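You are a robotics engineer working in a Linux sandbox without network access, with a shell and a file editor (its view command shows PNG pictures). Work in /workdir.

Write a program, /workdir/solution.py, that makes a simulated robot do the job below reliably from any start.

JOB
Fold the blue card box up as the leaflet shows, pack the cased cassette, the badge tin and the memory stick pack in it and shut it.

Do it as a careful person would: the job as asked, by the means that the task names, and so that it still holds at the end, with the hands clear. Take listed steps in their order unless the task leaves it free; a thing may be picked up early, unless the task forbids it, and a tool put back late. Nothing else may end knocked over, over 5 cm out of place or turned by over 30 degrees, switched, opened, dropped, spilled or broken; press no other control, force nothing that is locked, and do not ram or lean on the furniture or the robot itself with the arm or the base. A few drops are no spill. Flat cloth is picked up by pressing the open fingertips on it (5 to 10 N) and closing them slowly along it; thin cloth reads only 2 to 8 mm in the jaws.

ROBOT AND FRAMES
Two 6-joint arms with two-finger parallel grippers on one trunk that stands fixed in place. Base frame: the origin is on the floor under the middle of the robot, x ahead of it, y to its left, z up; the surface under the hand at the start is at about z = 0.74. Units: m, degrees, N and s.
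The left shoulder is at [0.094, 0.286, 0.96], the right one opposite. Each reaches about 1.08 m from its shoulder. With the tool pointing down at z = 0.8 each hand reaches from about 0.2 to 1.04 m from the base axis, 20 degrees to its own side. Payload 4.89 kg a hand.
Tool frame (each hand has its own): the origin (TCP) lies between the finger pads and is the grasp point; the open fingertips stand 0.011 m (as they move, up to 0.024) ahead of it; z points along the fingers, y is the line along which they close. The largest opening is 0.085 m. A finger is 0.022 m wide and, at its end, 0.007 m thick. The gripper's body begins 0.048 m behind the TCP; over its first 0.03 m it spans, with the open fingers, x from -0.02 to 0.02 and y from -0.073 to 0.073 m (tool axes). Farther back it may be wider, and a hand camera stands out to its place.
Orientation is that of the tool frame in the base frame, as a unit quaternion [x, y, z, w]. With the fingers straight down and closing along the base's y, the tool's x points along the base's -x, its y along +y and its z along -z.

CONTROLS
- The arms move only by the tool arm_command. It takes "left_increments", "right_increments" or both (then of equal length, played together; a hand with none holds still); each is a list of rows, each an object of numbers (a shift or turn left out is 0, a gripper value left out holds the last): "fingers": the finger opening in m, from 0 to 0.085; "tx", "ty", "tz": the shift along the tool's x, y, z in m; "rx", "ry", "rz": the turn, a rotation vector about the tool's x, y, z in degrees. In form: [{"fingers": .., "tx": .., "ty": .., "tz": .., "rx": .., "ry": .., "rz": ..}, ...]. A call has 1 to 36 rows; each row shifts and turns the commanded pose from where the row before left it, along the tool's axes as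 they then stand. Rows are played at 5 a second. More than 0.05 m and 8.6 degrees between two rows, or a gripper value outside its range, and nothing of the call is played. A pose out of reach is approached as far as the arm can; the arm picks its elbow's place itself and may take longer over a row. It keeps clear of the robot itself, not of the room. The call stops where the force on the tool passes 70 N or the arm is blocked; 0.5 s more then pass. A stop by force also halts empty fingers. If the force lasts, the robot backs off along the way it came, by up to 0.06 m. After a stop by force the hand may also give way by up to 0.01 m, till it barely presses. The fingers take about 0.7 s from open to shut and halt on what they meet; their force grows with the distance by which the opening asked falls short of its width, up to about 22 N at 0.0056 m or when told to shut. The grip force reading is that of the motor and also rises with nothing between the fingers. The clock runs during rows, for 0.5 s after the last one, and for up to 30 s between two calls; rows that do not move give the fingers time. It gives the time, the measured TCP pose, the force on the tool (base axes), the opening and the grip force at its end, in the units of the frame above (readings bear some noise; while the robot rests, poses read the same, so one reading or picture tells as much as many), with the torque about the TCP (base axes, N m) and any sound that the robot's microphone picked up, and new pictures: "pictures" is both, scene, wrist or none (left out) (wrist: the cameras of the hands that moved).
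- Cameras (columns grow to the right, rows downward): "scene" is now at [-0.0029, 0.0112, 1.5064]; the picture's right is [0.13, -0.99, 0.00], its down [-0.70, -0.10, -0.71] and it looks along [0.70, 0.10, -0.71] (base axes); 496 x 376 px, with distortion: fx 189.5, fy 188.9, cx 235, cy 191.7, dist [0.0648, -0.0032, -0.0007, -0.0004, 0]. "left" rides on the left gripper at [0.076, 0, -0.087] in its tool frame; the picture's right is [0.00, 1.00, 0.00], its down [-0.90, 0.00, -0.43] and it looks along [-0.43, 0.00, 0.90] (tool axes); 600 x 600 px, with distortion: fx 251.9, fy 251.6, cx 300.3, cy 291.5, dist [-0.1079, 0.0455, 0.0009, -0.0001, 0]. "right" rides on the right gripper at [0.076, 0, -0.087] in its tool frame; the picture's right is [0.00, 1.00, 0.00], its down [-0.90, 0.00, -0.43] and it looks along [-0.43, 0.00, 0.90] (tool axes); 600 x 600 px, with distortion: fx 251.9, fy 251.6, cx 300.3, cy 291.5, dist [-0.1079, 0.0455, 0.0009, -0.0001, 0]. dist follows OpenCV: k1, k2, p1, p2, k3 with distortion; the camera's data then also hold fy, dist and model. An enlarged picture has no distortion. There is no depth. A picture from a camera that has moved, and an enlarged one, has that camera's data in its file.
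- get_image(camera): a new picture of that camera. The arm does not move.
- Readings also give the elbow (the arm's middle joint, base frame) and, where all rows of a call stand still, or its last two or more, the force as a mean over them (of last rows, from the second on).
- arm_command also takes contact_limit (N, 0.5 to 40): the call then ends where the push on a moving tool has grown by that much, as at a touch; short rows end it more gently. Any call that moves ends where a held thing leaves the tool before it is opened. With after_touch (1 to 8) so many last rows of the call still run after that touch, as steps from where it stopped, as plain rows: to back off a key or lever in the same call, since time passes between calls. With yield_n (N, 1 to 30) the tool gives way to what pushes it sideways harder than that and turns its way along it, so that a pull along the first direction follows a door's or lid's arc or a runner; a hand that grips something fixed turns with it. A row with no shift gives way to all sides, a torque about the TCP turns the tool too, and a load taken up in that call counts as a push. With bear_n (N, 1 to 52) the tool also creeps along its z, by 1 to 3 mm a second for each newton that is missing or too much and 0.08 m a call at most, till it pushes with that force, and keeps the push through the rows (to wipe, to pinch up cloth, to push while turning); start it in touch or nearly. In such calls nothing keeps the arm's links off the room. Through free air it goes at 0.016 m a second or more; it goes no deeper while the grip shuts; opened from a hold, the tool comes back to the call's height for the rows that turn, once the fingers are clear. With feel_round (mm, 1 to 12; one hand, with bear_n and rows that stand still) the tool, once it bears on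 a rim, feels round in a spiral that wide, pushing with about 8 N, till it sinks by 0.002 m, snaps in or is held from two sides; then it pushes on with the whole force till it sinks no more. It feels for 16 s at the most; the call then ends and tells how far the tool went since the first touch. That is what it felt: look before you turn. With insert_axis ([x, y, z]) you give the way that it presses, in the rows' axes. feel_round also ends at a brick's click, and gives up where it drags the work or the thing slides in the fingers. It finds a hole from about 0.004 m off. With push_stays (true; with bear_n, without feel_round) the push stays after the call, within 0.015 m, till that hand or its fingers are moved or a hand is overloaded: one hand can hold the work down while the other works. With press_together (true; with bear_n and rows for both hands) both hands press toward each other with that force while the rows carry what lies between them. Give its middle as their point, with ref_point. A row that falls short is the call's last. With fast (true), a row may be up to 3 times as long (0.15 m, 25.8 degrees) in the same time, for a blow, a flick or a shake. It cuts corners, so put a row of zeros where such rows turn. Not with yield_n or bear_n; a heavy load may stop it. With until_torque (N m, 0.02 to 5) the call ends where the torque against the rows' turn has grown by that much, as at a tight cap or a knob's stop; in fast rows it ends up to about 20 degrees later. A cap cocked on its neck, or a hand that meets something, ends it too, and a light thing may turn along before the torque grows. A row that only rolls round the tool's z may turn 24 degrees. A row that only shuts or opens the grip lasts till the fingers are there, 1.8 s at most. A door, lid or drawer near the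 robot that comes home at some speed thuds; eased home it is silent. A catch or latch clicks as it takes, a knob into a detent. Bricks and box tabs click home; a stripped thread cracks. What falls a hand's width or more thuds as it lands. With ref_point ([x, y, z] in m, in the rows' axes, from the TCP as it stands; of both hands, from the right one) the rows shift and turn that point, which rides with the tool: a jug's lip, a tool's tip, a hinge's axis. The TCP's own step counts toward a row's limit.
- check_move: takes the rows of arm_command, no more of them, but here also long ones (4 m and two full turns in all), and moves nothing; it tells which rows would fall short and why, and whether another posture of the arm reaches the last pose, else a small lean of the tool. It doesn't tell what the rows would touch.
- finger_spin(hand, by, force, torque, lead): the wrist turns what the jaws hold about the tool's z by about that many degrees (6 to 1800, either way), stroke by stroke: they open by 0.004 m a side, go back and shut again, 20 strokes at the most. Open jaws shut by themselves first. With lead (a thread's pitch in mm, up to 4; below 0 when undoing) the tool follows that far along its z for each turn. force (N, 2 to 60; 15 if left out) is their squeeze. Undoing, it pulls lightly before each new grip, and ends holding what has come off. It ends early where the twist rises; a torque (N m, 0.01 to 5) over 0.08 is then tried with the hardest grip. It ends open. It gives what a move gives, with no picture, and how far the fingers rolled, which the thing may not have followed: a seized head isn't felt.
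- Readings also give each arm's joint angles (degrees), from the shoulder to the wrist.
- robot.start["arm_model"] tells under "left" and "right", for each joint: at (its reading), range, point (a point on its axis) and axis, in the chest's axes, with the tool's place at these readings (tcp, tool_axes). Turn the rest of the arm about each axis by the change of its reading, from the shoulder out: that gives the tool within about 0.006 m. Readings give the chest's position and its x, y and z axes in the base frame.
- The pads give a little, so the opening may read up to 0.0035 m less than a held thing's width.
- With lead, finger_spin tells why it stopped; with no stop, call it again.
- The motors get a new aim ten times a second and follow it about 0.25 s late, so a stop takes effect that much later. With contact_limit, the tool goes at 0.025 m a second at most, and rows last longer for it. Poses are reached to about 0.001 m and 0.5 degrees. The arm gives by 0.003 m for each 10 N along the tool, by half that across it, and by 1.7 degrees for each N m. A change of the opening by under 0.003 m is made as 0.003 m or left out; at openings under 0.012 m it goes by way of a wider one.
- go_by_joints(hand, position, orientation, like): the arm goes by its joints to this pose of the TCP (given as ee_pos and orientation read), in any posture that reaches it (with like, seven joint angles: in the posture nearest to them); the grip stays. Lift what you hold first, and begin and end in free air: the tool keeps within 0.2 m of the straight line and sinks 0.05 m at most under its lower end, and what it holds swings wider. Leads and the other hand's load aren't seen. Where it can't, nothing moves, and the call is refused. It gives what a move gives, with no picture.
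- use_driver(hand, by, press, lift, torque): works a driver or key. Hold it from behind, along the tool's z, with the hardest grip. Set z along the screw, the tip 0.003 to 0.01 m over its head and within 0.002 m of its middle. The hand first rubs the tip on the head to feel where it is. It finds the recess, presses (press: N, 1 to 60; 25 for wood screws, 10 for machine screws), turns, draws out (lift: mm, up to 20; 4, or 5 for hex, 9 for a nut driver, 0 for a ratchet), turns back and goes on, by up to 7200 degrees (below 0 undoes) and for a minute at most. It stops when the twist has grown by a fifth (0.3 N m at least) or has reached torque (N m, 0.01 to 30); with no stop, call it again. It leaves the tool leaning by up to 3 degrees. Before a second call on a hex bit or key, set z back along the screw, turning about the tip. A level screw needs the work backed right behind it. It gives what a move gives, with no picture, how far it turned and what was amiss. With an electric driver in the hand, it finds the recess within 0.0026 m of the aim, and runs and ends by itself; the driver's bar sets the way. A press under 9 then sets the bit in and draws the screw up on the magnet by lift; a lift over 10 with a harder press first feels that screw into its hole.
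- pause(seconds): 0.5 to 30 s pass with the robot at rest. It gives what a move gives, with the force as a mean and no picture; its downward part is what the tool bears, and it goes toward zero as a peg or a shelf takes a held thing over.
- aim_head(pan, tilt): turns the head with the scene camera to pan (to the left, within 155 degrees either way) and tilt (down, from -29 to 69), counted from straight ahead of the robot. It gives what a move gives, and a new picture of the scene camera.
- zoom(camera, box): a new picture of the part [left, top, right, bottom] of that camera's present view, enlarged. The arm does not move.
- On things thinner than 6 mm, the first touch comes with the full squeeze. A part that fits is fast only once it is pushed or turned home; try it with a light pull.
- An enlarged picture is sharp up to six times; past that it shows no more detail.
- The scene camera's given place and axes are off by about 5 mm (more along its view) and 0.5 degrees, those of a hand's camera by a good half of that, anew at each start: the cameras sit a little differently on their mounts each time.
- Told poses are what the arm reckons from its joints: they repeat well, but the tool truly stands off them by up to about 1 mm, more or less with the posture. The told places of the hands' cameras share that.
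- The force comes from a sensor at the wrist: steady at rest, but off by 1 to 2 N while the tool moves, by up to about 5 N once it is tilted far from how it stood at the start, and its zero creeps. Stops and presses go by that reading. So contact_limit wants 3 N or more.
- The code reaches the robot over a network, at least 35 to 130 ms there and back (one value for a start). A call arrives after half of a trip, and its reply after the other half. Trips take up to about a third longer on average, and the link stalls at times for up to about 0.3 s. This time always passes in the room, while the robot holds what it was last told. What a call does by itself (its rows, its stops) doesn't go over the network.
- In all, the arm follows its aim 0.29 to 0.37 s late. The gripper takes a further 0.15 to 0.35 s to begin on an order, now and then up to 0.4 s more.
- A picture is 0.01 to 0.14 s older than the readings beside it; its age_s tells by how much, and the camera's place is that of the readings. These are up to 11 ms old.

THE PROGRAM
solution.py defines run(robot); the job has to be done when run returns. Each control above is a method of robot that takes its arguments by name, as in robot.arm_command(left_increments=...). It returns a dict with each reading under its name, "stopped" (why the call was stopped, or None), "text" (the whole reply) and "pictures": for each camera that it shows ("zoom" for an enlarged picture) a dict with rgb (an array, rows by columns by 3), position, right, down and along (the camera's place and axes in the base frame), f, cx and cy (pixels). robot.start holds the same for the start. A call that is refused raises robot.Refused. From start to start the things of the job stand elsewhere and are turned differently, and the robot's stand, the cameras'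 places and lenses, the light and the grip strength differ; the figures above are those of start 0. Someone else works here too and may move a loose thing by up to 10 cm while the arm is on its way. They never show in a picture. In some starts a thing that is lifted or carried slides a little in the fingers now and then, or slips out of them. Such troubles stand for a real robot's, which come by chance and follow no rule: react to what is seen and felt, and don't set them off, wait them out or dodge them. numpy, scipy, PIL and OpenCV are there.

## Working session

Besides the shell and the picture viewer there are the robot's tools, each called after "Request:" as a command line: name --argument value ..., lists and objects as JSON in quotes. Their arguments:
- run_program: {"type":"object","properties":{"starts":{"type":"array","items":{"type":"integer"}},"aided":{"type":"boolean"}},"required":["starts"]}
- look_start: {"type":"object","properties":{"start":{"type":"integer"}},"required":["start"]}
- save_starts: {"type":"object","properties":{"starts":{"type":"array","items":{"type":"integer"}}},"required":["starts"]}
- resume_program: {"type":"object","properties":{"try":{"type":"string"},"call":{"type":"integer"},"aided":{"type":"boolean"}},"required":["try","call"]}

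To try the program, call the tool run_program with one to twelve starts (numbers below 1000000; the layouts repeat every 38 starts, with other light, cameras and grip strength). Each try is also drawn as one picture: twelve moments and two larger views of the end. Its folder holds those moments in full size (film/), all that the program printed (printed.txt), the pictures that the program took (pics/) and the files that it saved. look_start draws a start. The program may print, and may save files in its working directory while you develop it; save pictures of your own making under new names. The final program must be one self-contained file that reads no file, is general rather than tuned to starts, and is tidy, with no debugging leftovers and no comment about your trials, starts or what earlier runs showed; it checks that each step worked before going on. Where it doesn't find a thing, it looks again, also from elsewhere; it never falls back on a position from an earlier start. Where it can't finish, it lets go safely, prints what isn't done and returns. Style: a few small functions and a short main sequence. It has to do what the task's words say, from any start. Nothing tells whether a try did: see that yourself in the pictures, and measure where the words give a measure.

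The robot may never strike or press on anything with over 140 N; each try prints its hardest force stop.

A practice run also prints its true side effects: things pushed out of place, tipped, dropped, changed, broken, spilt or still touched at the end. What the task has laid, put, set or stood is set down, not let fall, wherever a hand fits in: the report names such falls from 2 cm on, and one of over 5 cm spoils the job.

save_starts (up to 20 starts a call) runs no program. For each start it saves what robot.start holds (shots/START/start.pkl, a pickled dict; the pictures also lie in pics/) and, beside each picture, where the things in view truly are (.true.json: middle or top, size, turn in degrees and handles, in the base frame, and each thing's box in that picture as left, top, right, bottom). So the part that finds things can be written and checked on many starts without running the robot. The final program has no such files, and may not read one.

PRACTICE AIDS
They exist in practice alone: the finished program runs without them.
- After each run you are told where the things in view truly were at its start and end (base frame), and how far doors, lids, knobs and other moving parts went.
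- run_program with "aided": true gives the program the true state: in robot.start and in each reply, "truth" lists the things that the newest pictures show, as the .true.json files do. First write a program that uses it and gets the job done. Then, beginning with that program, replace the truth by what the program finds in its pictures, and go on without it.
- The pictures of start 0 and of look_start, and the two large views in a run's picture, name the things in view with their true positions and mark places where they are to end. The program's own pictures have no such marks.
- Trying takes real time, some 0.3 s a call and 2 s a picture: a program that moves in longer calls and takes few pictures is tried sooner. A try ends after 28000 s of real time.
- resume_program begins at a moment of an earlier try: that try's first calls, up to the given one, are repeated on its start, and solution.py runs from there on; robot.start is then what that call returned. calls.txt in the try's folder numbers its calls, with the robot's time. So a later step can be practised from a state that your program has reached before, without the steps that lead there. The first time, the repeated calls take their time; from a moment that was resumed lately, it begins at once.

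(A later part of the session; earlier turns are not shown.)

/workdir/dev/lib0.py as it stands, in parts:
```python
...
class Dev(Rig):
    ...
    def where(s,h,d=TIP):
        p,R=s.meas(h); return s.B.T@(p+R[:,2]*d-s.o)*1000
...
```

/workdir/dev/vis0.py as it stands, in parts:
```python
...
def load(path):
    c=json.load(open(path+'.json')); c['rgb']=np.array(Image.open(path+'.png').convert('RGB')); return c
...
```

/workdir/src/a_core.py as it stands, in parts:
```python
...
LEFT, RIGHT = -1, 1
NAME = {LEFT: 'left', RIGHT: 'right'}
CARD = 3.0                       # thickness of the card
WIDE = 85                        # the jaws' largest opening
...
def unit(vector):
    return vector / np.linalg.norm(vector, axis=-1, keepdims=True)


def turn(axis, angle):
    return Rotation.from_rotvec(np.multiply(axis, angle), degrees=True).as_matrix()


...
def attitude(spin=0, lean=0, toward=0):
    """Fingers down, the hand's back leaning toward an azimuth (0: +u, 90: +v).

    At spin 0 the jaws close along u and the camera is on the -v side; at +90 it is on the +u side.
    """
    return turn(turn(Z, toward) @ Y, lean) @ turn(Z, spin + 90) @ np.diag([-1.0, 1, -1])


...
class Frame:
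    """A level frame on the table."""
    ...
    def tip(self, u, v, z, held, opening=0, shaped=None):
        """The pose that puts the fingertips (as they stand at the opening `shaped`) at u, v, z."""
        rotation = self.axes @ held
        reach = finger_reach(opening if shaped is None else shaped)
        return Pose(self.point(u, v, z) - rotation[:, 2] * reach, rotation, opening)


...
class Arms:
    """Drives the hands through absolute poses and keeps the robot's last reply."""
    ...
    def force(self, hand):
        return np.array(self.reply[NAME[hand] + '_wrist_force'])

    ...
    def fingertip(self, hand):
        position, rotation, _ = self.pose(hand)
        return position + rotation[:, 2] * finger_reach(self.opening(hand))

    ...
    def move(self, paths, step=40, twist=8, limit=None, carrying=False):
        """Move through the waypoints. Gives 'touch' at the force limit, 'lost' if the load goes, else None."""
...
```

Request:
run_program --starts '[1,13,18]' --aided true

```text
start 1: the program ran to its end; ended at 53 s after 37 calls; force stops 0; side effects: none; picture: runs/034_start1/film.png
truly, at the start (base frame, m): blue card box middle [0.652, -0.135, 0.741], turned 103.0 degrees; cased cassette middle [0.726, 0.155, 0.775], turned 18.0 degrees; blue card box inside top [0.65, -0.136, 0.743], turned 103.0 degrees; badge tin middle [0.518, 0.165, 0.749], turned 70.0 degrees; memory stick pack middle [0.603, 0.105, 0.748], turned 70.0 degrees; cover nut middle [0.654, 0.39, 0.855], turned -90.0 degrees; head cover middle [0.654, 0.39, 0.827], turned -90.0 degrees; tape echo mix knob middle [0.6, 0.306, 0.778], turned to 135.0 degrees (shut 0.0, open 270.0); tape echo repeat knob middle [0.6, 0.348, 0.778], turned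 to 135.0 degrees (shut 0.0, open 270.0); tape echo time knob middle [0.6, 0.39, 0.778], turned to 135.0 degrees (shut 0.0, open 270.0); tape echo middle [0.689, 0.39, 0.8], turned -90.0 degrees; blue card box left lid wing middle [0.486, -0.286, 0.741], turned to 0.0 degrees (shut 90.0, open 0.0); blue card box lid middle [0.464, -0.179, 0.741], turned to -0.0 degrees (shut 90.0, open 0.0); blue card box left back ear middle [0.583, -0.274, 0.741], turned to 0.0 degrees (shut 90.0, open 0.0); blue card box back wall middle [0.555, -0.158, 0.741], turned to -0.0 degrees (shut 90.0, open 0.0); blue card box lid flap middle [0.377, -0.2, 0.741], turned to -0.0 degrees (shut 90.0, open 0.0)
truly, at the end (base frame, m): blue card box middle [0.692, -0.112, 0.742], turned 111.0 degrees; cased cassette middle [0.726, 0.155, 0.775], turned 18.0 degrees; blue card box inside top [0.69, -0.113, 0.743], turned 111.0 degrees; badge tin middle [0.518, 0.165, 0.749], turned 70.0 degrees; memory stick pack middle [0.603, 0.105, 0.748], turned 70.0 degrees; blue card box right side middle [0.648, -0.001, 0.742], turned to 0.1 degrees (shut 90.0, open 0.0); blue card box left lid wing middle [0.549, -0.285, 0.742], turned to 0.3 degrees (shut 90.0, open 0.0); blue card box left back ear middle [0.643, -0.259, 0.742], turned to 0.2 degrees (shut 90.0, open 0.0); blue card box right front ear middle [0.743, 0.036, 0.742], turned to 0.0 degrees (shut 90.0, open 0.0); blue card box lid middle [0.512, -0.182, 0.741], turned to 0.0 degrees (shut 90.0, open 0.0); blue card box back wall middle [0.599, -0.148, 0.742], turned to -0.0 degrees (shut 90.0, open 0.0); blue card box front wall middle [0.784, -0.076, 0.742], turned to 0.0 degrees (shut 90.0, open 0.0); blue card box right back ear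 middle [0.557, -0.037, 0.742], turned to 0.1 degrees (shut 90.0, open 0.0); blue card box wall top middle [0.808, -0.066, 0.742], turned to -0.0 degrees (shut 90.0, open 0.0); blue card box lid flap middle [0.428, -0.215, 0.742], turned to 0.1 degrees (shut 90.0, open 0.0); blue card box inner wall middle [0.832, -0.057, 0.742], turned to -0.0 degrees (shut 90.0, open 0.0)
truly, parts that move: tape echo mix knob turns from 0 (shut) to 270 (open) degrees: 135 at the start, 135 to 135 on the way, 135 at the end; tape echo repeat knob turns from 0 (shut) to 270 (open) degrees: 135 at the start, 135 to 135 on the way, 135 at the end; tape echo time knob turns from 0 (shut) to 270 (open) degrees: 135 at the start, 135 to 135 on the way, 135 at the end; blue card box left lid wing turns from 90 (shut) to 0 (open) degrees: 0 at the start, 0 to 0.3 on the way, 0.3 at the end; blue card box lid turns from 90 (shut) to 0 (open) degrees: -0 at the start, -0 to -0 on the way, 0 at the end; blue card box left back ear turns from 90 (shut) to 0 (open) degrees: 0 at the start, 0 to 0.2 on the way, 0.2 at the end; blue card box back wall turns from 90 (shut) to 0 (open) degrees: -0 at the start, -0 to -0 on the way, -0 at the end; blue card box lid flap turns from 90 (shut) to 0 (open) degrees: -0 at the start, -0 to 0.1 on the way, 0.1 at the end
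cased cassette [726. 155. 775.] [[0.726, 0.155, 0.775]]
badge tin [518. 165. 749.] [[0.518, 0.165, 0.749]]
memory stick pack [603. 105. 748.] [[0.603, 0.105, 0.748]]
start ([0.652, -0.135, 0.741], 103.0) want [ 652. -135.] 103 F [-0.2 -0.7 -0.2] [0.  0.3 0. ]
touch stopped in row 14 (left hand): the force on the tool changed by as much as was asked; the commanded pose now lies on the row's line, as far along as the tool got [ 651.84180134 -135.2101549   743.64944977] [ 0.5 -0.5  1.2]
press ([0.652, -0.135, 0.741], 103.0) want [ 652. -135.] 103 F [-0.7  0.4  5.2] [0.  0.5 0.1]
one hand ([0.653, -0.116, 0.741], 104.0) want [ 652. -105.] 103 F [ 0.6 -2.7  4.1] [0.1 0.6 0.1]
one hand ([0.692, -0.12, 0.741], 104.0) want [ 712. -105.] 103 F [-3.8 -0.1  7.3] [0.4 0.6 0.1]
press2 ([0.692, -0.12, 0.741], 104.0) want [ 692. -120.] 104 F [-1.1  0.9  3.7] [-0.8  0.1  4.8]
turned ([0.692, -0.112, 0.741], 111.0) want [683. -99.] 124 F [ 3.  -0.9  2.7] [-3.2  1.4  7.5]
end ([0.692, -0.112, 0.742], 111.0) want [683. -99.] 124 F [ 0.1 -0.3 -1. ] [ 0.2  0.1 -0.3]

start 13: the program ran to its end; ended at 56 s after 37 calls; force stops 0; side effects: none; picture: runs/034_start13/film.png
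truly, at the start (base frame, m): blue card box middle [0.71, -0.218, 0.742], turned 168.0 degrees; cased cassette middle [0.746, 0.009, 0.775], turned 5.0 degrees; blue card box inside top [0.71, -0.22, 0.743], turned 168.0 degrees; badge tin middle [0.646, 0.147, 0.749], turned -53.0 degrees; memory stick pack middle [0.881, 0.025, 0.748], turned -119.0 degrees; cover nut middle [0.704, 0.34, 0.855], turned -90.0 degrees; head cover middle [0.704, 0.34, 0.827], turned -90.0 degrees; tape echo mix knob middle [0.65, 0.256, 0.778], turned to 135.0 degrees (shut 0.0, open 270.0); blue card box right lid wing middle [0.564, -0.388, 0.743], turned to -0.0 degrees (shut 90.0, open 0.0); blue card box right back ear middle [0.574, -0.29, 0.742], turned to -0.0 degrees (shut 90.0, open 0.0); tape echo repeat knob middle [0.65, 0.298, 0.778], turned to 135.0 degrees (shut 0.0, open 270.0); blue card box lid middle [0.671, -0.407, 0.743], turned to 0.3 degrees (shut 90.0, open 0.0); tape echo time knob middle [0.65, 0.34, 0.778], turned to 135.0 degrees (shut 0.0, open 270.0); blue card box back wall middle [0.69, -0.315, 0.742], turned to 0.4 degrees (shut 90.0, open 0.0); blue card box right side middle [0.593, -0.194, 0.742], turned to -0.0 degrees (shut 90.0, open 0.0); tape echo middle [0.739, 0.34, 0.8], turned -90.0 degrees
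truly, at the end (base frame, m): blue card box middle [0.687, -0.211, 0.742], turned -178.0 degrees; cased cassette middle [0.746, 0.009, 0.775], turned 5.0 degrees; blue card box inside top [0.687, -0.212, 0.743], turned -178.0 degrees; badge tin middle [0.646, 0.147, 0.749], turned -53.0 degrees; memory stick pack middle [0.881, 0.025, 0.748], turned -119.0 degrees; blue card box lid middle [0.693, -0.404, 0.743], turned to 1.0 degrees (shut 90.0, open 0.0); blue card box front wall middle [0.684, -0.112, 0.742], turned to 0.2 degrees (shut 90.0, open 0.0); blue card box right lid wing middle [0.584, -0.41, 0.743], turned to -0.0 degrees (shut 90.0, open 0.0); blue card box wall top middle [0.683, -0.086, 0.742], turned to 0.0 degrees (shut 90.0, open 0.0); blue card box back wall middle [0.69, -0.31, 0.742], turned to 0.0 degrees (shut 90.0, open 0.0); blue card box inner wall middle [0.683, -0.06, 0.742], turned to 0.0 degrees (shut 90.0, open 0.0); blue card box left front ear middle [0.803, -0.105, 0.742], turned to 0.2 degrees (shut 90.0, open 0.0); blue card box right back ear middle [0.571, -0.313, 0.742], turned to 0.1 degrees (shut 90.0, open 0.0); blue card box left side middle [0.806, -0.207, 0.742], turned to 0.2 degrees (shut 90.0, open 0.0); blue card box lid flap middle [0.696, -0.493, 0.745], turned to -0.1 degrees (shut 90.0, open 0.0); blue card box right front ear middle [0.565, -0.113, 0.742], turned to 0.2 degrees (shut 90.0, open 0.0)
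truly, parts that move: tape echo mix knob turns from 0 (shut) to 270 (open) degrees: 135 at the start, 135 to 135 on the way, 135 at the end; blue card box right lid wing turns from 90 (shut) to 0 (open) degrees: -0 at the start, -0 to -0 on the way, -0 at the end; blue card box right back ear turns from 90 (shut) to 0 (open) degrees: -0 at the start, -0 to 0.1 on the way, 0.1 at the end; tape echo repeat knob turns from 0 (shut) to 270 (open) degrees: 135 at the start, 135 to 135 on the way, 135 at the end; blue card box lid turns from 90 (shut) to 0 (open) degrees: 0.3 at the start, 0.3 to 1 on the way, 1 at the end; tape echo time knob turns from 0 (shut) to 270 (open) degrees: 135 at the start, 135 to 135 on the way, 135 at the end; blue card box back wall turns from 90 (shut) to 0 (open) degrees: 0.4 at the start, -0 to 0.7 on the way, 0 at the end; blue card box right side turns from 90 (shut) to 0 (open) degrees: -0 at the start, -0 to 0.1 on the way, 0.1 at the end
cased cassette [746.   9. 775.] [[0.746, 0.009, 0.775]]
badge tin [646. 147. 749.] [[0.646, 0.147, 0.749]]
memory stick pack [881.  25. 748.] [[0.881, 0.025, 0.748]]
start ([0.71, -0.218, 0.742], 168.0) want [ 710. -218.] 168 F [ 0.3 -0.3  0. ] [-0.2  0.1  0. ]
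touch stopped in row 14 (left hand): the force on the tool changed by as much as was asked; the commanded pose now lies on the row's line, as far along as the tool got [ 708.63551843 -218.45755112  743.53534785] [0.6 0.3 2.3]
press ([0.71, -0.218, 0.741], 168.0) want [ 710. -218.] 168 F [-1.6 -0.5  5.5] [0.4 0.2 0. ]
one hand ([0.711, -0.204, 0.741], 168.0) want [ 710. -188.] 168 F [-1.  -2.6  5.5] [0.2 0.2 0. ]
one hand ([0.686, -0.207, 0.741], 172.0) want [ 670. -188.] 168 F [2.6 1.2 4.7] [ 0.3  0.3 -0.1]
press2 ([0.686, -0.206, 0.741], 173.0) want [ 686. -207.] 172 F [-0.8  0.8  4.4] [-0.7  0.6  7.6]
turned ([0.687, -0.211, 0.741], -178.0) want [ 663. -208.] 192 F [ 3.3 -0.5  3.4] [-2.8  2.9  7.9]
end ([0.687, -0.211, 0.742], -178.0) want [ 663. -208.] 192 F [0.  0.4 0. ] [0.7 0.6 0.3]

start 18: the program ran to its end; ended at 58 s after 37 calls; force stops 0; side effects: none; picture: runs/034_start18/film.png
truly, at the start (base frame, m): blue card box middle [0.658, -0.175, 0.741], turned -136.0 degrees; cased cassette middle [0.824, 0.019, 0.775], turned -26.0 degrees; blue card box inside top [0.659, -0.176, 0.743], turned -136.0 degrees; badge tin middle [0.558, 0.135, 0.749], turned 97.0 degrees; memory stick pack middle [0.653, 0.087, 0.748], turned 83.0 degrees; tape echo mix knob middle [0.65, 0.256, 0.778], turned to 135.0 degrees (shut 0.0, open 270.0); cover nut middle [0.704, 0.34, 0.855], turned -90.0 degrees; blue card box right side middle [0.573, -0.258, 0.741], turned to 0.0 degrees (shut 90.0, open 0.0); blue card box right back ear middle [0.642, -0.328, 0.741], turned to 0.0 degrees (shut 90.0, open 0.0); head cover middle [0.704, 0.34, 0.827], turned -90.0 degrees; tape echo repeat knob middle [0.65, 0.298, 0.778], turned to 135.0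 degrees (shut 0.0, open 270.0); tape echo time knob middle [0.65, 0.34, 0.778], turned to 135.0 degrees (shut 0.0, open 270.0); blue card box back wall middle [0.727, -0.246, 0.741], turned to -0.0 degrees (shut 90.0, open 0.0); blue card box right front ear middle [0.502, -0.185, 0.741], turned to -0.0 degrees (shut 90.0, open 0.0); blue card box right lid wing middle [0.717, -0.391, 0.741], turned to 0.0 degrees (shut 90.0, open 0.0); blue card box front wall middle [0.589, -0.103, 0.741], turned to -0.0 degrees (shut 90.0, open 0.0)
truly, at the end (base frame, m): blue card box middle [0.634, -0.164, 0.742], turned -128.0 degrees; cased cassette middle [0.824, 0.019, 0.775], turned -26.0 degrees; blue card box inside top [0.635, -0.165, 0.743], turned -128.0 degrees; badge tin middle [0.558, 0.135, 0.749], turned 97.0 degrees; memory stick pack middle [0.653, 0.087, 0.748], turned 83.0 degrees; blue card box lid middle [0.786, -0.284, 0.741], turned to 0.0 degrees (shut 90.0, open 0.0); blue card box front wall middle [0.556, -0.103, 0.742], turned to 0.0 degrees (shut 90.0, open 0.0); blue card box right lid wing middle [0.72, -0.371, 0.742], turned to 0.2 degrees (shut 90.0, open 0.0); blue card box wall top middle [0.535, -0.087, 0.742], turned to -0.0 degrees (shut 90.0, open 0.0); blue card box back wall middle [0.712, -0.226, 0.742], turned to -0.0 degrees (shut 90.0, open 0.0); blue card box left front ear middle [0.627, -0.008, 0.742], turned to 0.0 degrees (shut 90.0, open 0.0); blue card box inner wall middle [0.515, -0.071, 0.742], turned to -0.0 degrees (shut 90.0, open 0.0); blue card box left side middle [0.707, -0.071, 0.742], turned to 0.1 degrees (shut 90.0, open 0.0); blue card box right back ear middle [0.638, -0.319, 0.742], turned to 0.1 degrees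 (shut 90.0, open 0.0); blue card box lid flap middle [0.856, -0.339, 0.742], turned to 0.0 degrees (shut 90.0, open 0.0); blue card box left lid wing middle [0.855, -0.2, 0.742], turned to 0.1 degrees (shut 90.0, open 0.0)
truly, parts that move: tape echo mix knob turns from 0 (shut) to 270 (open) degrees: 135 at the start, 135 to 135 on the way, 135 at the end; blue card box right side turns from 90 (shut) to 0 (open) degrees: 0 at the start, 0 to 0.1 on the way, 0.1 at the end; blue card box right back ear turns from 90 (shut) to 0 (open) degrees: 0 at the start, 0 to 0.1 on the way, 0.1 at the end; tape echo repeat knob turns from 0 (shut) to 270 (open) degrees: 135 at the start, 135 to 135 on the way, 135 at the end; tape echo time knob turns from 0 (shut) to 270 (open) degrees: 135 at the start, 135 to 135 on the way, 135 at the end; blue card box back wall turns from 90 (shut) to 0 (open) degrees: -0 at the start, -0 to -0 on the way, -0 at the end; blue card box right front ear turns from 90 (shut) to 0 (open) degrees: -0 at the start, -0 to -0 on the way, 0 at the end; blue card box right lid wing turns from 90 (shut) to 0 (open) degrees: 0 at the start, 0 to 0.2 on the way, 0.2 at the end
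cased cassette [824.  19. 775.] [[0.824, 0.019, 0.775]]
badge tin [558. 135. 749.] [[0.558, 0.135, 0.749]]
memory stick pack [653.  87. 748.] [[0.653, 0.087, 0.748]]
start ([0.658, -0.175, 0.741], -136.0) want [ 658. -175.] -136 F [ 0.   0.1 -0.2] [ 0.3 -0.3 -0.1]
touch stopped in row 15 (left hand): the force on the tool changed by as much as was asked; the commanded pose now lies on the row's line, as far along as the tool got [ 658.25181862 -174.66357984  742.536979  ] [0.3 0.2 0.9]
press ([0.658, -0.175, 0.741], -136.0) want [ 658. -175.] -136 F [-0.3  0.8  3.3] [ 0.1  0.3 -0.3]
one hand ([0.658, -0.159, 0.741], -136.0) want [ 658. -145.] -136 F [ 0.2 -1.2  2.3] [ 0.   0.1 -0.4]
one hand ([0.634, -0.161, 0.741], -135.0) want [ 618. -145.] -136 F [2.9 1.5 4.7] [ 0.   0.4 -0.2]
press2 ([0.634, -0.161, 0.741], -135.0) want [ 634. -161.] -135 F [-0.3  0.8  2.7] [-0.6 -0.6  5.7]
turned ([0.634, -0.164, 0.741], -128.0) want [ 621. -179.] -115 F [2.3 2.9 3.4] [-2.7 -3.1  7.5]
end ([0.634, -0.164, 0.742], -128.0) want [ 621. -179.] -115 F [ 0.3  0.4 -0.8] [ 0.4 -0.5 -0.6]
```

```bash
cd /workdir; cat > dev/x2.py <<'E'
def run(robot):
    a=Arms(robot); W=Frame([0,0,740],-90)
    a.move({h:W.tip(h*500,300,300,attitude(0),WIDE) for h in NAME})
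    def look():
        t={t['name']:t for t in robot.get_image(camera='scene')['truth']}['blue card box']; return np.array(t['centre'][:2])*1000,t['yaw']
    sg=-1
    for nm,R,w,z,st in [('closed vert',attitude(0),0,-3,6),('closed vert slow',attitude(0),0,-3,2),('closed side',attitude(0,20,270),0,1,6),('open vert',attitude(0),85,-3,6),('open vert hard',attitude(0),85,-8,6),('open vert slow',attitude(0),85,-3,2),('open side',attitude(0,20,270),85,0,6),('half vert',attitude(0),40,-3,6),('open90 vert',attitude(90),85,-3,6),('open90 side',attitude(90,20,180),85,0,6)]:
        c,y=look(); P=lambda d,z:W.tip(-c[1],c[0]+d,z,R,w)
        a.move({LEFT:[P(0,60),P(0,12)]}); a.move({LEFT:P(0,z)},step=3); f0=a.force(LEFT)
        a.move({LEFT:P(sg*50,z)},step=st); f1=a.force(LEFT); e=a.fingertip(LEFT); c2,y2=look()
        print(nm,'moved',c2-c,y2-y,'F',f0,f1,'tipz %.1f'%e[2]); a.move({LEFT:P(sg*50,60)}); sg=-sg
E
cat src/a_core.py dev/x2.py > solution.py
```

```text
(no output)
```

Request:
run_program --starts '[17]' --aided true

```text
start 17: the program ran to its end; ended at 85 s after 64 calls; force stops 0; side effects: none; picture: runs/035_start17/film.png
truly, at the start (base frame, m): blue card box middle [0.678, -0.099, 0.741], turned -88.0 degrees; cased cassette middle [0.809, 0.136, 0.775], turned 17.0 degrees; blue card box inside top [0.68, -0.099, 0.743], turned -88.0 degrees; badge tin middle [0.535, 0.109, 0.749], turned 157.0 degrees; memory stick pack middle [0.674, 0.143, 0.748], turned -160.0 degrees; blue card box right front ear middle [0.579, -0.221, 0.741], turned to -0.0 degrees (shut 90.0, open 0.0); cover nut middle [0.704, 0.44, 0.855], turned -90.0 degrees; tape echo mix knob middle [0.65, 0.356, 0.778], turned to 135.0 degrees (shut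 0.0, open 270.0); blue card box wall top middle [0.553, -0.103, 0.741], turned to -0.0 degrees (shut 90.0, open 0.0); blue card box front wall middle [0.579, -0.102, 0.741], turned to -0.0 degrees (shut 90.0, open 0.0); blue card box inner wall middle [0.527, -0.103, 0.741], turned to 0.0 degrees (shut 90.0, open 0.0); head cover middle [0.704, 0.44, 0.827], turned -90.0 degrees; blue card box right side middle [0.681, -0.218, 0.741], turned to 0.0 degrees (shut 90.0, open 0.0); tape echo repeat knob middle [0.65, 0.398, 0.778], turned to 135.0 degrees (shut 0.0, open 270.0); tape echo time knob middle [0.65, 0.44, 0.778], turned to 135.0 degrees (shut 0.0, open 270.0); blue card box left front ear middle [0.573, 0.017, 0.741], turned to -0.0 degrees (shut 90.0, open 0.0)
truly, at the end (base frame, m): blue card box middle [0.689, -0.11, 0.741], turned -90.0 degrees; cased cassette middle [0.809, 0.136, 0.775], turned 17.0 degrees; blue card box inside top [0.691, -0.11, 0.743], turned -90.0 degrees; badge tin middle [0.535, 0.109, 0.749], turned 157.0 degrees; memory stick pack middle [0.674, 0.143, 0.748], turned -160.0 degrees; blue card box back wall middle [0.788, -0.109, 0.741], turned to 0.0 degrees (shut 90.0, open 0.0); blue card box left side middle [0.688, 0.009, 0.742], turned to 0.3 degrees (shut 90.0, open 0.0); blue card box front wall middle [0.59, -0.11, 0.742], turned to 0.1 degrees (shut 90.0, open 0.0); blue card box right side middle [0.69, -0.229, 0.742], turned to 0.3 degrees (shut 90.0, open 0.0); blue card box left back ear middle [0.787, 0.01, 0.742], turned to 0.1 degrees (shut 90.0, open 0.0); blue card box right back ear middle [0.788, -0.228, 0.742], turned to 0.2 degrees (shut 90.0, open 0.0); blue card box wall top middle [0.564, -0.111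, 0.742], turned to 0.0 degrees (shut 90.0, open 0.0); blue card box left front ear middle [0.586, 0.009, 0.742], turned to 0.0 degrees (shut 90.0, open 0.0); blue card box inner wall middle [0.538, -0.111, 0.742], turned to 0.0 degrees (shut 90.0, open 0.0); blue card box lid middle [0.882, -0.109, 0.741], turned to -0.0 degrees (shut 90.0, open 0.0); blue card box right front ear middle [0.588, -0.229, 0.742], turned to 0.0 degrees (shut 90.0, open 0.0)
truly, parts that move: blue card box right front ear turns from 90 (shut) to 0 (open) degrees: -0 at the start, -0 to -0 on the way, 0 at the end; tape echo mix knob turns from 0 (shut) to 270 (open) degrees: 135 at the start, 135 to 135 on the way, 135 at the end; blue card box wall top turns from 90 (shut) to 0 (open) degrees: -0 at the start, -0 to -0 on the way, 0 at the end; blue card box front wall turns from 90 (shut) to 0 (open) degrees: -0 at the start, -0 to 0.1 on the way, 0.1 at the end; blue card box inner wall turns from 90 (shut) to 0 (open) degrees: 0 at the start, 0 to 0 on the way, 0 at the end; blue card box right side turns from 90 (shut) to 0 (open) degrees: 0 at the start, 0 to 0.3 on the way, 0.3 at the end; tape echo repeat knob turns from 0 (shut) to 270 (open) degrees: 135 at the start, 135 to 135 on the way, 135 at the end; tape echo time knob turns from 0 (shut) to 270 (open) degrees: 135 at the start, 135 to 135 on the way, 135 at the end
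closed vert moved [-29.  -1.] 0.0 F [-2.3  1.2  8.6] [2.7 0.9 6.1] tipz 742.2
closed vert slow moved [33. -2.] -1.0 F [-2.5  1.4  8.7] [-2.7 -0.5  5.5] tipz 742.1
closed side moved [-31.  -1.] 1.0 F [-1.5  1.6  8.1] [2.9 0.  6.2] tipz 746.0
open vert moved [37. -1.] -1.0 F [-2.   1.2  8.4] [-4.3 -0.4  9.2] tipz 742.2
open vert hard moved [-36.  -2.] 0.0 F [-5.4  3.9 19.6] [ 6.  -1.1 13.7] tipz 741.1
open vert slow moved [38. -1.] 0.0 F [-2.7  1.8  9.6] [-3.1 -0.5  7.1] tipz 741.3
open side moved [-37.  -1.] 0.0 F [-2.6  3.2 10.1] [4.1 0.  9.2] tipz 746.4
half vert moved [38. -1.] 0.0 F [-2.5  1.  10. ] [-4.8 -0.3 10.9] tipz 742.5
open90 vert moved [-30.   0.] 0.0 F [-2.9  2.2 10.6] [3.4 1.7 9.4] tipz 742.5
open90 side moved [30. -1.] -1.0 F [-2.8  1.6 13.5] [-4.7  0.3 12.7] tipz 746.1
```

```bash
cd /workdir; python3 - <<'E'
import pickle,numpy as np,cv2
from PIL import Image
rows=[]
for s in (1,13,18):
    d=pickle.load(open('runs/034_start%d/data.pkl'%s,'rb'))
    ims=[d[k]['rgb'] for k in ('wide','items','hand0','cased cassette','badge tin')]
    ims=[cv2.resize(i,(int(i.shape[1]*300/i.shape[0]),300),interpolation=cv2.INTER_AREA) for i in ims]
    r=np.hstack(ims); rows.append(np.pad(r,((0,0),(0,1750-r.shape[1]),(0,0))))
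Image.fromarray(np.vstack(rows)).save('pics/m.png')
E
```

```text
(no output)
```

View /workdir/pics/m.png

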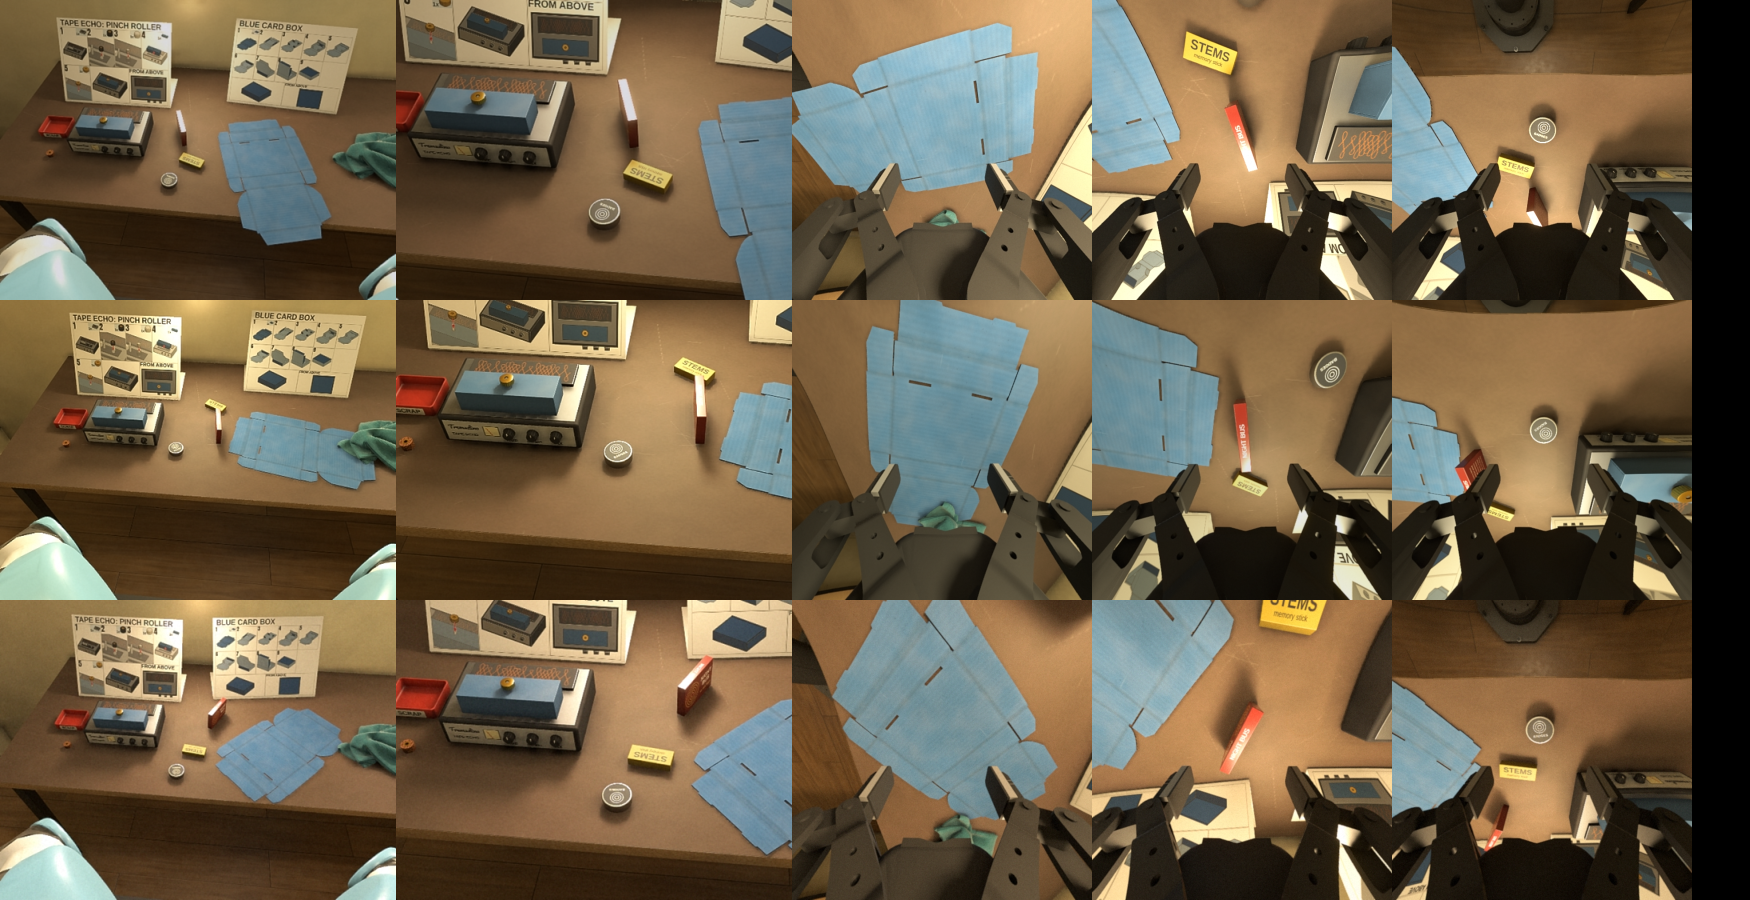

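```bash
cd /workdir/src; cat > b_model.py <<'E'


# ------------------------------------------------------------------ the blank, as the leaflet draws it

def both_ways(half):
    """A panel that is symmetric about v, from its right half; its first edge is its hinge."""
    return [(-half[0][0], half[0][1])] + half + [(-u, v) for u, v in half[:0:-1]]


def blank_panels():
    """For each panel its parent and its flat outline, which begins with the hinge."""
    panels = {
        'base': (None, both_ways([(96.5, -76.5), (96.5, 76.5)])),
        'front wall': ('base', both_ways([(98.7, -76.5), (98.7, -122)])),
        'wall top': ('front wall', both_ways([(94.5, -122), (94.5, -128.3)])),
        'inner wall': ('wall top', both_ways([(94.5, -128.3), (91.5, -172.5)])),
        'back wall': ('base', both_ways([(97.5, 76.5), (97.5, 122.3)])),
        'lid': ('back wall', both_ways([(93.3, 122.3), (93.3, 265.5)])),
        'flap': ('lid', both_ways([(87.7, 265.5), (77, 303.3)]))}
    for s, name in NAME.items():
        for part, parent, outline in (
                ('side', 'base', [(96.5, -73.5), (96.5, 73.5), (142, 73.5), (142, -73.5)]),
                ('front ear', name + ' side',
                 [(100.5, -73.5), (140.7, -73.5), (140.7, -112), (130.5, -132.5), (100.5, -132.5)]),
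                ('back ear', name + ' side',
                 [(100.5, 73.5), (140.7, 73.5), (140.7, 105), (130.5, 125.5), (100.5, 125.5)]),
                ('wing', 'lid', [(93.3, 128), (93.3, 259), (130.3, 245), (130.3, 169), (125, 158),
                                 (117, 144), (108, 135), (100, 130)])):
            panels[f'{name} {part}'] = parent, [(s * u, v) for u, v in outline]
    return {name: (parent, np.array([(u, v, CARD / 2) for u, v in outline]))
            for name, (parent, outline) in panels.items()}


def outward(outline):
    """The outward normals of a convex outline's edges."""
    normals = unit(np.cross(np.roll(outline, -1, 0) - outline, Z))
    return normals * np.sign(normals[0] @ (outline[0] - outline.mean(0)))


def within(name, points):
    return (points @ NORMALS[name].T < (PANELS[name][1] * NORMALS[name]).sum(1)).all(1)


def border_samples():
    """Points along every panel's border: panel, place, outward normal, and whether it is a cut edge."""
    samples = [(name, a + (b - a) * t, normal) for name, (_, outline) in PANELS.items()
               for a, b, normal in zip(outline, np.roll(outline, -1, 0), NORMALS[name])
               for t in np.linspace(0, 1, int(np.linalg.norm(b - a) / 5) + 2)[1:-1]]
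    names, points, normals = map(np.array, zip(*samples))
    cut = ~np.any([within(name, points + normals) for name in PANELS], 0)
    return names, points + 0.7 * normals * ~cut[:, None], normals, cut


PANELS = blank_panels()
NORMALS = {name: outward(outline) for name, (_, outline) in PANELS.items()}
OWNER, BORDER, BORDER_NORMAL, IS_CUT = border_samples()
MIDDLE = 65                      # v of the flat blank's middle
RIM = 47.5                       # height of the folded walls


def placements(box):
    """Each panel's rotation and shift, for a box given by x, y, z, yaw, tilt and its crease angles."""
    def hinged(parent, pivot, rotation):
        return parent[0] @ rotation, parent[1] + parent[0] @ (pivot - rotation @ pivot)

    level = turn(Z, box['yaw']), np.array([box['x'], box['y'], box['z']])
    placed = {'base': hinged(level, PANELS['back wall'][1][0], turn(X, -box['tilt']))}
    for name, (parent, outline) in PANELS.items():
        if parent:
            placed[name] = hinged(placed[parent], outline[0], turn(np.cross(Z, NORMALS[name][0]), box[name]))
    return placed


def panel_corners(box):
    return [PANELS[name][1] @ rotation.T + shift for name, (rotation, shift) in placements(box).items()]


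def first_hit(placed, eye, points):
    """How far before each point the line of sight from the eye meets card (-inf: nowhere)."""
    before = np.full(len(points), -np.inf)
    for name, (rotation, shift) in placed.items():
        start, rays = (eye - shift) @ rotation, unit(points - eye) @ rotation
        length = (CARD / 2 + np.sign(start[2] - CARD / 2) * CARD / 2 - start[2]) / (rays[:, 2] + 1e-12)
        hit = within(name, start + rays * length[:, None])
        before[hit] = np.maximum(before, np.linalg.norm(points - eye, axis=1) - length)[hit]
    return before
E
cat > c_vision.py <<'E'


# ------------------------------------------------------------------ pictures

class View:
    """A picture, its camera, and the correction for the way that camera sits on its mount."""

    def __init__(self, picture, camera, mounts):
        self.picture, self.camera, self.mounts = picture, camera, mounts
        self.rgb = cv2.GaussianBlur(picture['rgb'].astype(np.float32), (0, 0), 0.7)
        self.axes = np.array([picture['right'], picture['down'], picture['along']])
        self.eye = 1000 * np.array(picture['position']) + mounts[camera][:3] @ self.axes
        red, green, blue = np.moveaxis(self.rgb + 6, -1, 0)
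        self.tint = np.dstack([np.log(red / green), np.log(blue / green)])

    def project(self, points, mount=None):
        mount = self.mounts[self.camera] if mount is None else mount
        picture = self.picture
        seen = ((points - 1000 * np.array(picture['position'])) @ self.axes.T - mount[:3]) @ turn(mount[3:], 0.1)
        x, y = np.moveaxis(seen[..., :2] / np.maximum(seen[..., 2:], 1), -1, 0)
        if picture.get('dist') is not None:
            k1, k2, p1, p2, k3 = picture['dist']
            r = x * x + y * y
            gain = 1 + r * (k1 + r * (k2 + r * k3))
            x, y = (x * gain + 2 * p1 * x * y + p2 * (r + 2 * x * x),
                    y * gain + 2 * p2 * x * y + p1 * (r + 2 * y * y))
        return np.stack([picture['f'] * x + picture['cx'], picture.get('fy', picture['f']) * y + picture['cy']], -1)

    def top_view(self, image, xs, ys, z):
        """An image of this view, resampled on a level grid (rows: x, columns: y)."""
        return sample(image, self.project(np.stack(np.broadcast_arrays(xs[:, None], ys, z), -1)))

    def blue(self):
        red, blue = np.moveaxis(self.tint, -1, 0)
        return ramp(blue - red, 0.0, 0.2) * ramp(blue, -0.17, -0.07)


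def sample(image, pixels):
    pixels = np.clip(pixels, -10, 5000).astype(np.float32)
    return cv2.remap(image.astype(np.float32), pixels[..., 0], pixels[..., 1], cv2.INTER_LINEAR)


def ramp(value, low, high):
    return np.clip((value - low) / (high - low), 0, 1)


def match(view, evidence, solids, around, reach, yaws, cell):
    """Slide the silhouette of convex solids over the table; gives the best score, place and yaw."""
    def shadow(solid):
        rays = around + solid - view.eye
        return ((view.eye + rays * ((around[2] - view.eye[2]) / rays[:, 2:]) - around) / cell)[:, 1::-1]

    shadows = {yaw: [shadow(solid @ turn(Z, yaw).T) for solid in solids] for yaw in yaws}
    border, span = int(np.ceil(8 / cell)), int(reach / cell)
    half = int(max(np.abs(points).max() for parts in shadows.values() for points in parts)) + border + 2
    steps = cell * np.arange(-half - span, half + span + 1)
    top = view.top_view(evidence, around[0] + steps, around[1] + steps, around[2])
    best = -np.inf, around, 0
    for yaw, parts in shadows.items():
        stamp = np.zeros((2 * half + 1, 2 * half + 1), np.uint8)
        for points in parts:
            cv2.fillConvexPoly(stamp, cv2.convexHull(np.int32(16 * (points + half))), 1, shift=4)
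        ring = cv2.dilate(stamp, cv2.getStructuringElement(cv2.MORPH_ELLIPSE, (2 * border + 1,) * 2)) - stamp
        scores = cv2.matchTemplate(top, np.float32(stamp / stamp.sum() - ring / ring.sum()), cv2.TM_CCORR)
        _, score, _, (column, row) = cv2.minMaxLoc(scores)
        if score > best[0]:
            best = score, around + cell * np.array([row - span, column - span, 0]), yaw
    return best


def border_points(placed, chosen, faces):
    """Where the chosen border samples lie, on the inner (+1) or the outer (-1) face of the card."""
    points = BORDER[chosen] + faces[:, None] * Z * CARD / 2
    for name, (rotation, shift) in placed.items():
        own = OWNER[chosen] == name
        points[own] = points[own] @ rotation.T + shift
    return points


def find_edges(view, box, reach):
    """Pair the model's visible blue borders with borders in the picture, up to `reach` pixels off.

    Gives the samples' indices, their faces, their normals in the picture, the pixels found and
    how far off these are (inf: none found).
    """
    placed = placements(box)
    rotations = np.array([placed[name][0] for name in OWNER])
    out, up = np.einsum('nij,nj->ni', rotations, BORDER_NORMAL), rotations[:, :, 2]
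    sight = unit(view.eye - border_points(placed, slice(None), np.zeros(len(OWNER))))
    facing = (sight * up).sum(1)
    points = border_points(placed, slice(None), np.sign(facing))
    pixels = view.project(points)
    along = unit(view.project(points + np.cross(out, up)) - pixels)
    normals = along[:, ::-1] * [1, -1]
    normals *= np.sign(((view.project(points + out) - pixels) * normals).sum(1))[:, None]
    shows_cut = IS_CUT & ((sight * out).sum(1) > 0.45)
    chosen = np.flatnonzero(
        (np.abs(facing) > 0.12) & (first_hit(placed, view.eye, points - out) < 2)
        & (shows_cut & (first_hit(placed, view.eye, points + 1.5 * out) < 1)
           | np.isinf(first_hit(placed, view.eye, points + 3.5 * out)))
        & (np.abs(pixels / view.rgb.shape[1::-1] - 0.5) < 0.49).all(1))
    if not len(chosen):
        return chosen, facing[chosen], normals[chosen], pixels[chosen], facing[chosen]
    pixels, normals, along = pixels[chosen], normals[chosen], along[chosen]
    offsets = np.arange(-reach - 1.5, reach + 1.6, 0.25)
    line = pixels[:, None] + offsets[:, None] * normals[:, None]
    layers = np.dstack([view.rgb[..., 2] - view.rgb[..., 0], view.blue()])
    profile = np.mean([sample(layers, line + k * along[:, None]) for k in (-2, -1, 0, 1, 2)], 0)
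    drop = (profile[:, 3:-9, 0] - profile[:, 9:-3, 0]) * (profile[:, :-12, 1] > 0.5) * (profile[:, 12:, 1] < 0.6)
    best = np.argmax(drop / (1 + (offsets[6:-6] / (2 * reach)) ** 2), 1)
    off = offsets[6:-6][best]
    found = (drop.max(1) > 6) & (np.abs(off) < reach)
    return chosen, np.sign(facing[chosen]), normals, pixels + off[:, None] * normals, np.where(found, off, np.inf)


def agreement(view, box, panels=PANELS):
    """Of these panels' borders that should show: how many do, and how many there are."""
    chosen, _, _, _, off = find_edges(view, box, 3)
    off = off[np.isin(OWNER[chosen], list(panels))]
    return np.exp(-(off / 1.5) ** 2).sum(), len(off)


def fit(views, box, spread, reaches=(8, 4, 3, 3)):
    """Refine the box's values (and cameras' mounts) named in `spread`, which tells how far off each may be."""
    values = {**box, **views[0].mounts}
    prior = np.hstack([values[key] for key in spread])
    scale = np.hstack([np.broadcast_to(spread[key], np.shape(values[key])) for key in spread])
    ends = np.cumsum([np.size(values[key]) for key in spread])

    def unpack(vector):
        return {**values, **{key: part if len(part) > 1 else part[0]
                             for key, part in zip(spread, np.split(vector, ends))}}

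    def misfit(vector):
        trial = unpack(vector)
        placed = placements(trial)
        return np.hstack([((view.project(border_points(placed, chosen, faces), trial[view.camera]) - pixels)
                           * normals).sum(1) for view, (chosen, faces, normals, pixels) in zip(views, pairs)]
                         + [(vector - prior) / scale])

    vector = prior
    for reach in reaches:
        pairs = [[part[np.isfinite(edges[-1])] for part in edges[:-1]]
                 for edges in (find_edges(view, values, reach) for view in views)]
        vector = least_squares(misfit, vector, loss='cauchy', f_scale=reach / 4, x_scale=scale, max_nfev=8).x
        values = unpack(vector)
        views[0].mounts.update({camera: values[camera] for camera in views[0].mounts})
    return {key: values[key] for key in box}
E
cd /workdir; cat > dev/t1.py <<'E'
import pickle,time,sys
from PIL import Image
for f in ('a_core','b_model','c_vision'): exec(open('src/%s.py'%f).read())
np.set_printoptions(precision=1,suppress=True,linewidth=200)
def draw(view,box,k=1.0):
    im=cv2.resize(view.picture['rgb'],None,fx=k,fy=k,interpolation=cv2.INTER_CUBIC)
    ch,fa,no,px,off=find_edges(view,box,3); P=view.project(border_points(placements(box),ch,fa))
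    for p,o in zip(P,off): cv2.circle(im,tuple(np.int32(((p+.5)*k-.5)*16)),16,(0,255,0) if abs(o)<1 else (255,255,0) if np.isfinite(o) else (255,0,0),-1,cv2.LINE_AA,4)
    return im
FLAT={**{n:0. for n in PANELS},'x':0.,'y':0.,'z':0.,'yaw':0.,'tilt':0.}
if __name__=='__main__':
  ims=[]
  for s in (1,13,18):
    d=pickle.load(open('runs/034_start%d/data.pkl'%s,'rb')); M={'scene':np.zeros(6),'left':np.zeros(6)}
    t=d['truth']['blue card box']; t0=time.time()
    v=View(d['wide'],'scene',M)
    sc,p,yaw=match(v,v.blue(),panel_corners(FLAT),np.array([650.,-100,740]),300,range(0,360,4),4)
    box={**FLAT,'x':p[0],'y':p[1],'z':740.,'yaw':float(yaw)}; t1=time.time()
    z=View(d['zoom'],'scene',M); S=dict(x=10,y=10,yaw=5)
    box=fit([z],box,S,(14,8,4,3)); t2=time.time()
    print(s,t['centre'],t['yaw'],'coarse',round(sc,2),p,yaw,'fit',np.array([box[k] for k in S]),agreement(z,box))
    V=[z]+[View(d['hand%d'%k],'left',M) for k in range(3)]
    box=fit(V,box,{**S,'scene':[5,5,8,5,5,5],'left':3},(16,10,6,4,3,3)); t3=time.time()
    print('   cal',np.array([box[k] for k in S]),M,[np.round(agreement(w,box)) for w in V],np.round([t1-t0,t2-t1,t3-t2],1))
    ims.append(np.hstack([np.pad(draw(z,box,1.3),((0,600-488),(0,0),(0,0)))[:500],draw(V[1],box)[:500],draw(V[2],box)[:500]]))
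  w=min(i.shape[1] for i in ims); Image.fromarray(np.vstack([i[:,:w] for i in ims[:2]])).save('pics/m.png')
E
python3 dev/t1.py
```

```text
1 [0.652, -0.135, 0.741] 103.0 coarse 0.91 [ 646. -144.  740.] 104 fit [ 646.5 -146.9  102.7] (np.float64(230.91526237501506), 257)
   cal [ 651.6 -135.3  103.3] {'scene': array([-7.5, -9. ,  3.8, -3.6, -2. , -4.9]), 'left': array([-0.1,  3.3, -3.6,  1.8, -2.4, -0.5])} [array([242., 257.]), array([229., 300.]), array([174., 218.]), array([191., 255.])] [0.3 0.1 0.7]
13 [0.71, -0.218, 0.742] 168.0 coarse 0.86 [ 718. -208.  740.] 168 fit [ 713.9 -210.1  168.7] (np.float64(228.32122169048506), 331)
   cal [ 710.5 -218.   168.5] {'scene': array([ 4.1, -0.9, -7.2, -1.7,  1. ,  2.1]), 'left': array([-1.7,  4. ,  0.9,  3.2,  1.4,  1.3])} [array([242., 331.]), array([193., 294.]), array([177., 258.]), array([169., 211.])] [0.2 0.1 0.7]
18 [0.658, -0.175, 0.741] -136.0 coarse 0.91 [ 650. -160.  740.] 224 fit [ 650.7 -165.   223.9] (np.float64(112.20020363638972), 300)
   cal [ 657.9 -175.7  224.1] {'scene': array([-0.2, -4.3, -9. ,  1.1,  5. , -1.3]), 'left': array([ 2.8,  1.7,  5.2, -2.4, -0.1, -0.6])} [array([264., 295.]), array([234., 296.]), array([223., 297.]), array([175., 218.])] [0.2 0.1 0.7]
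```

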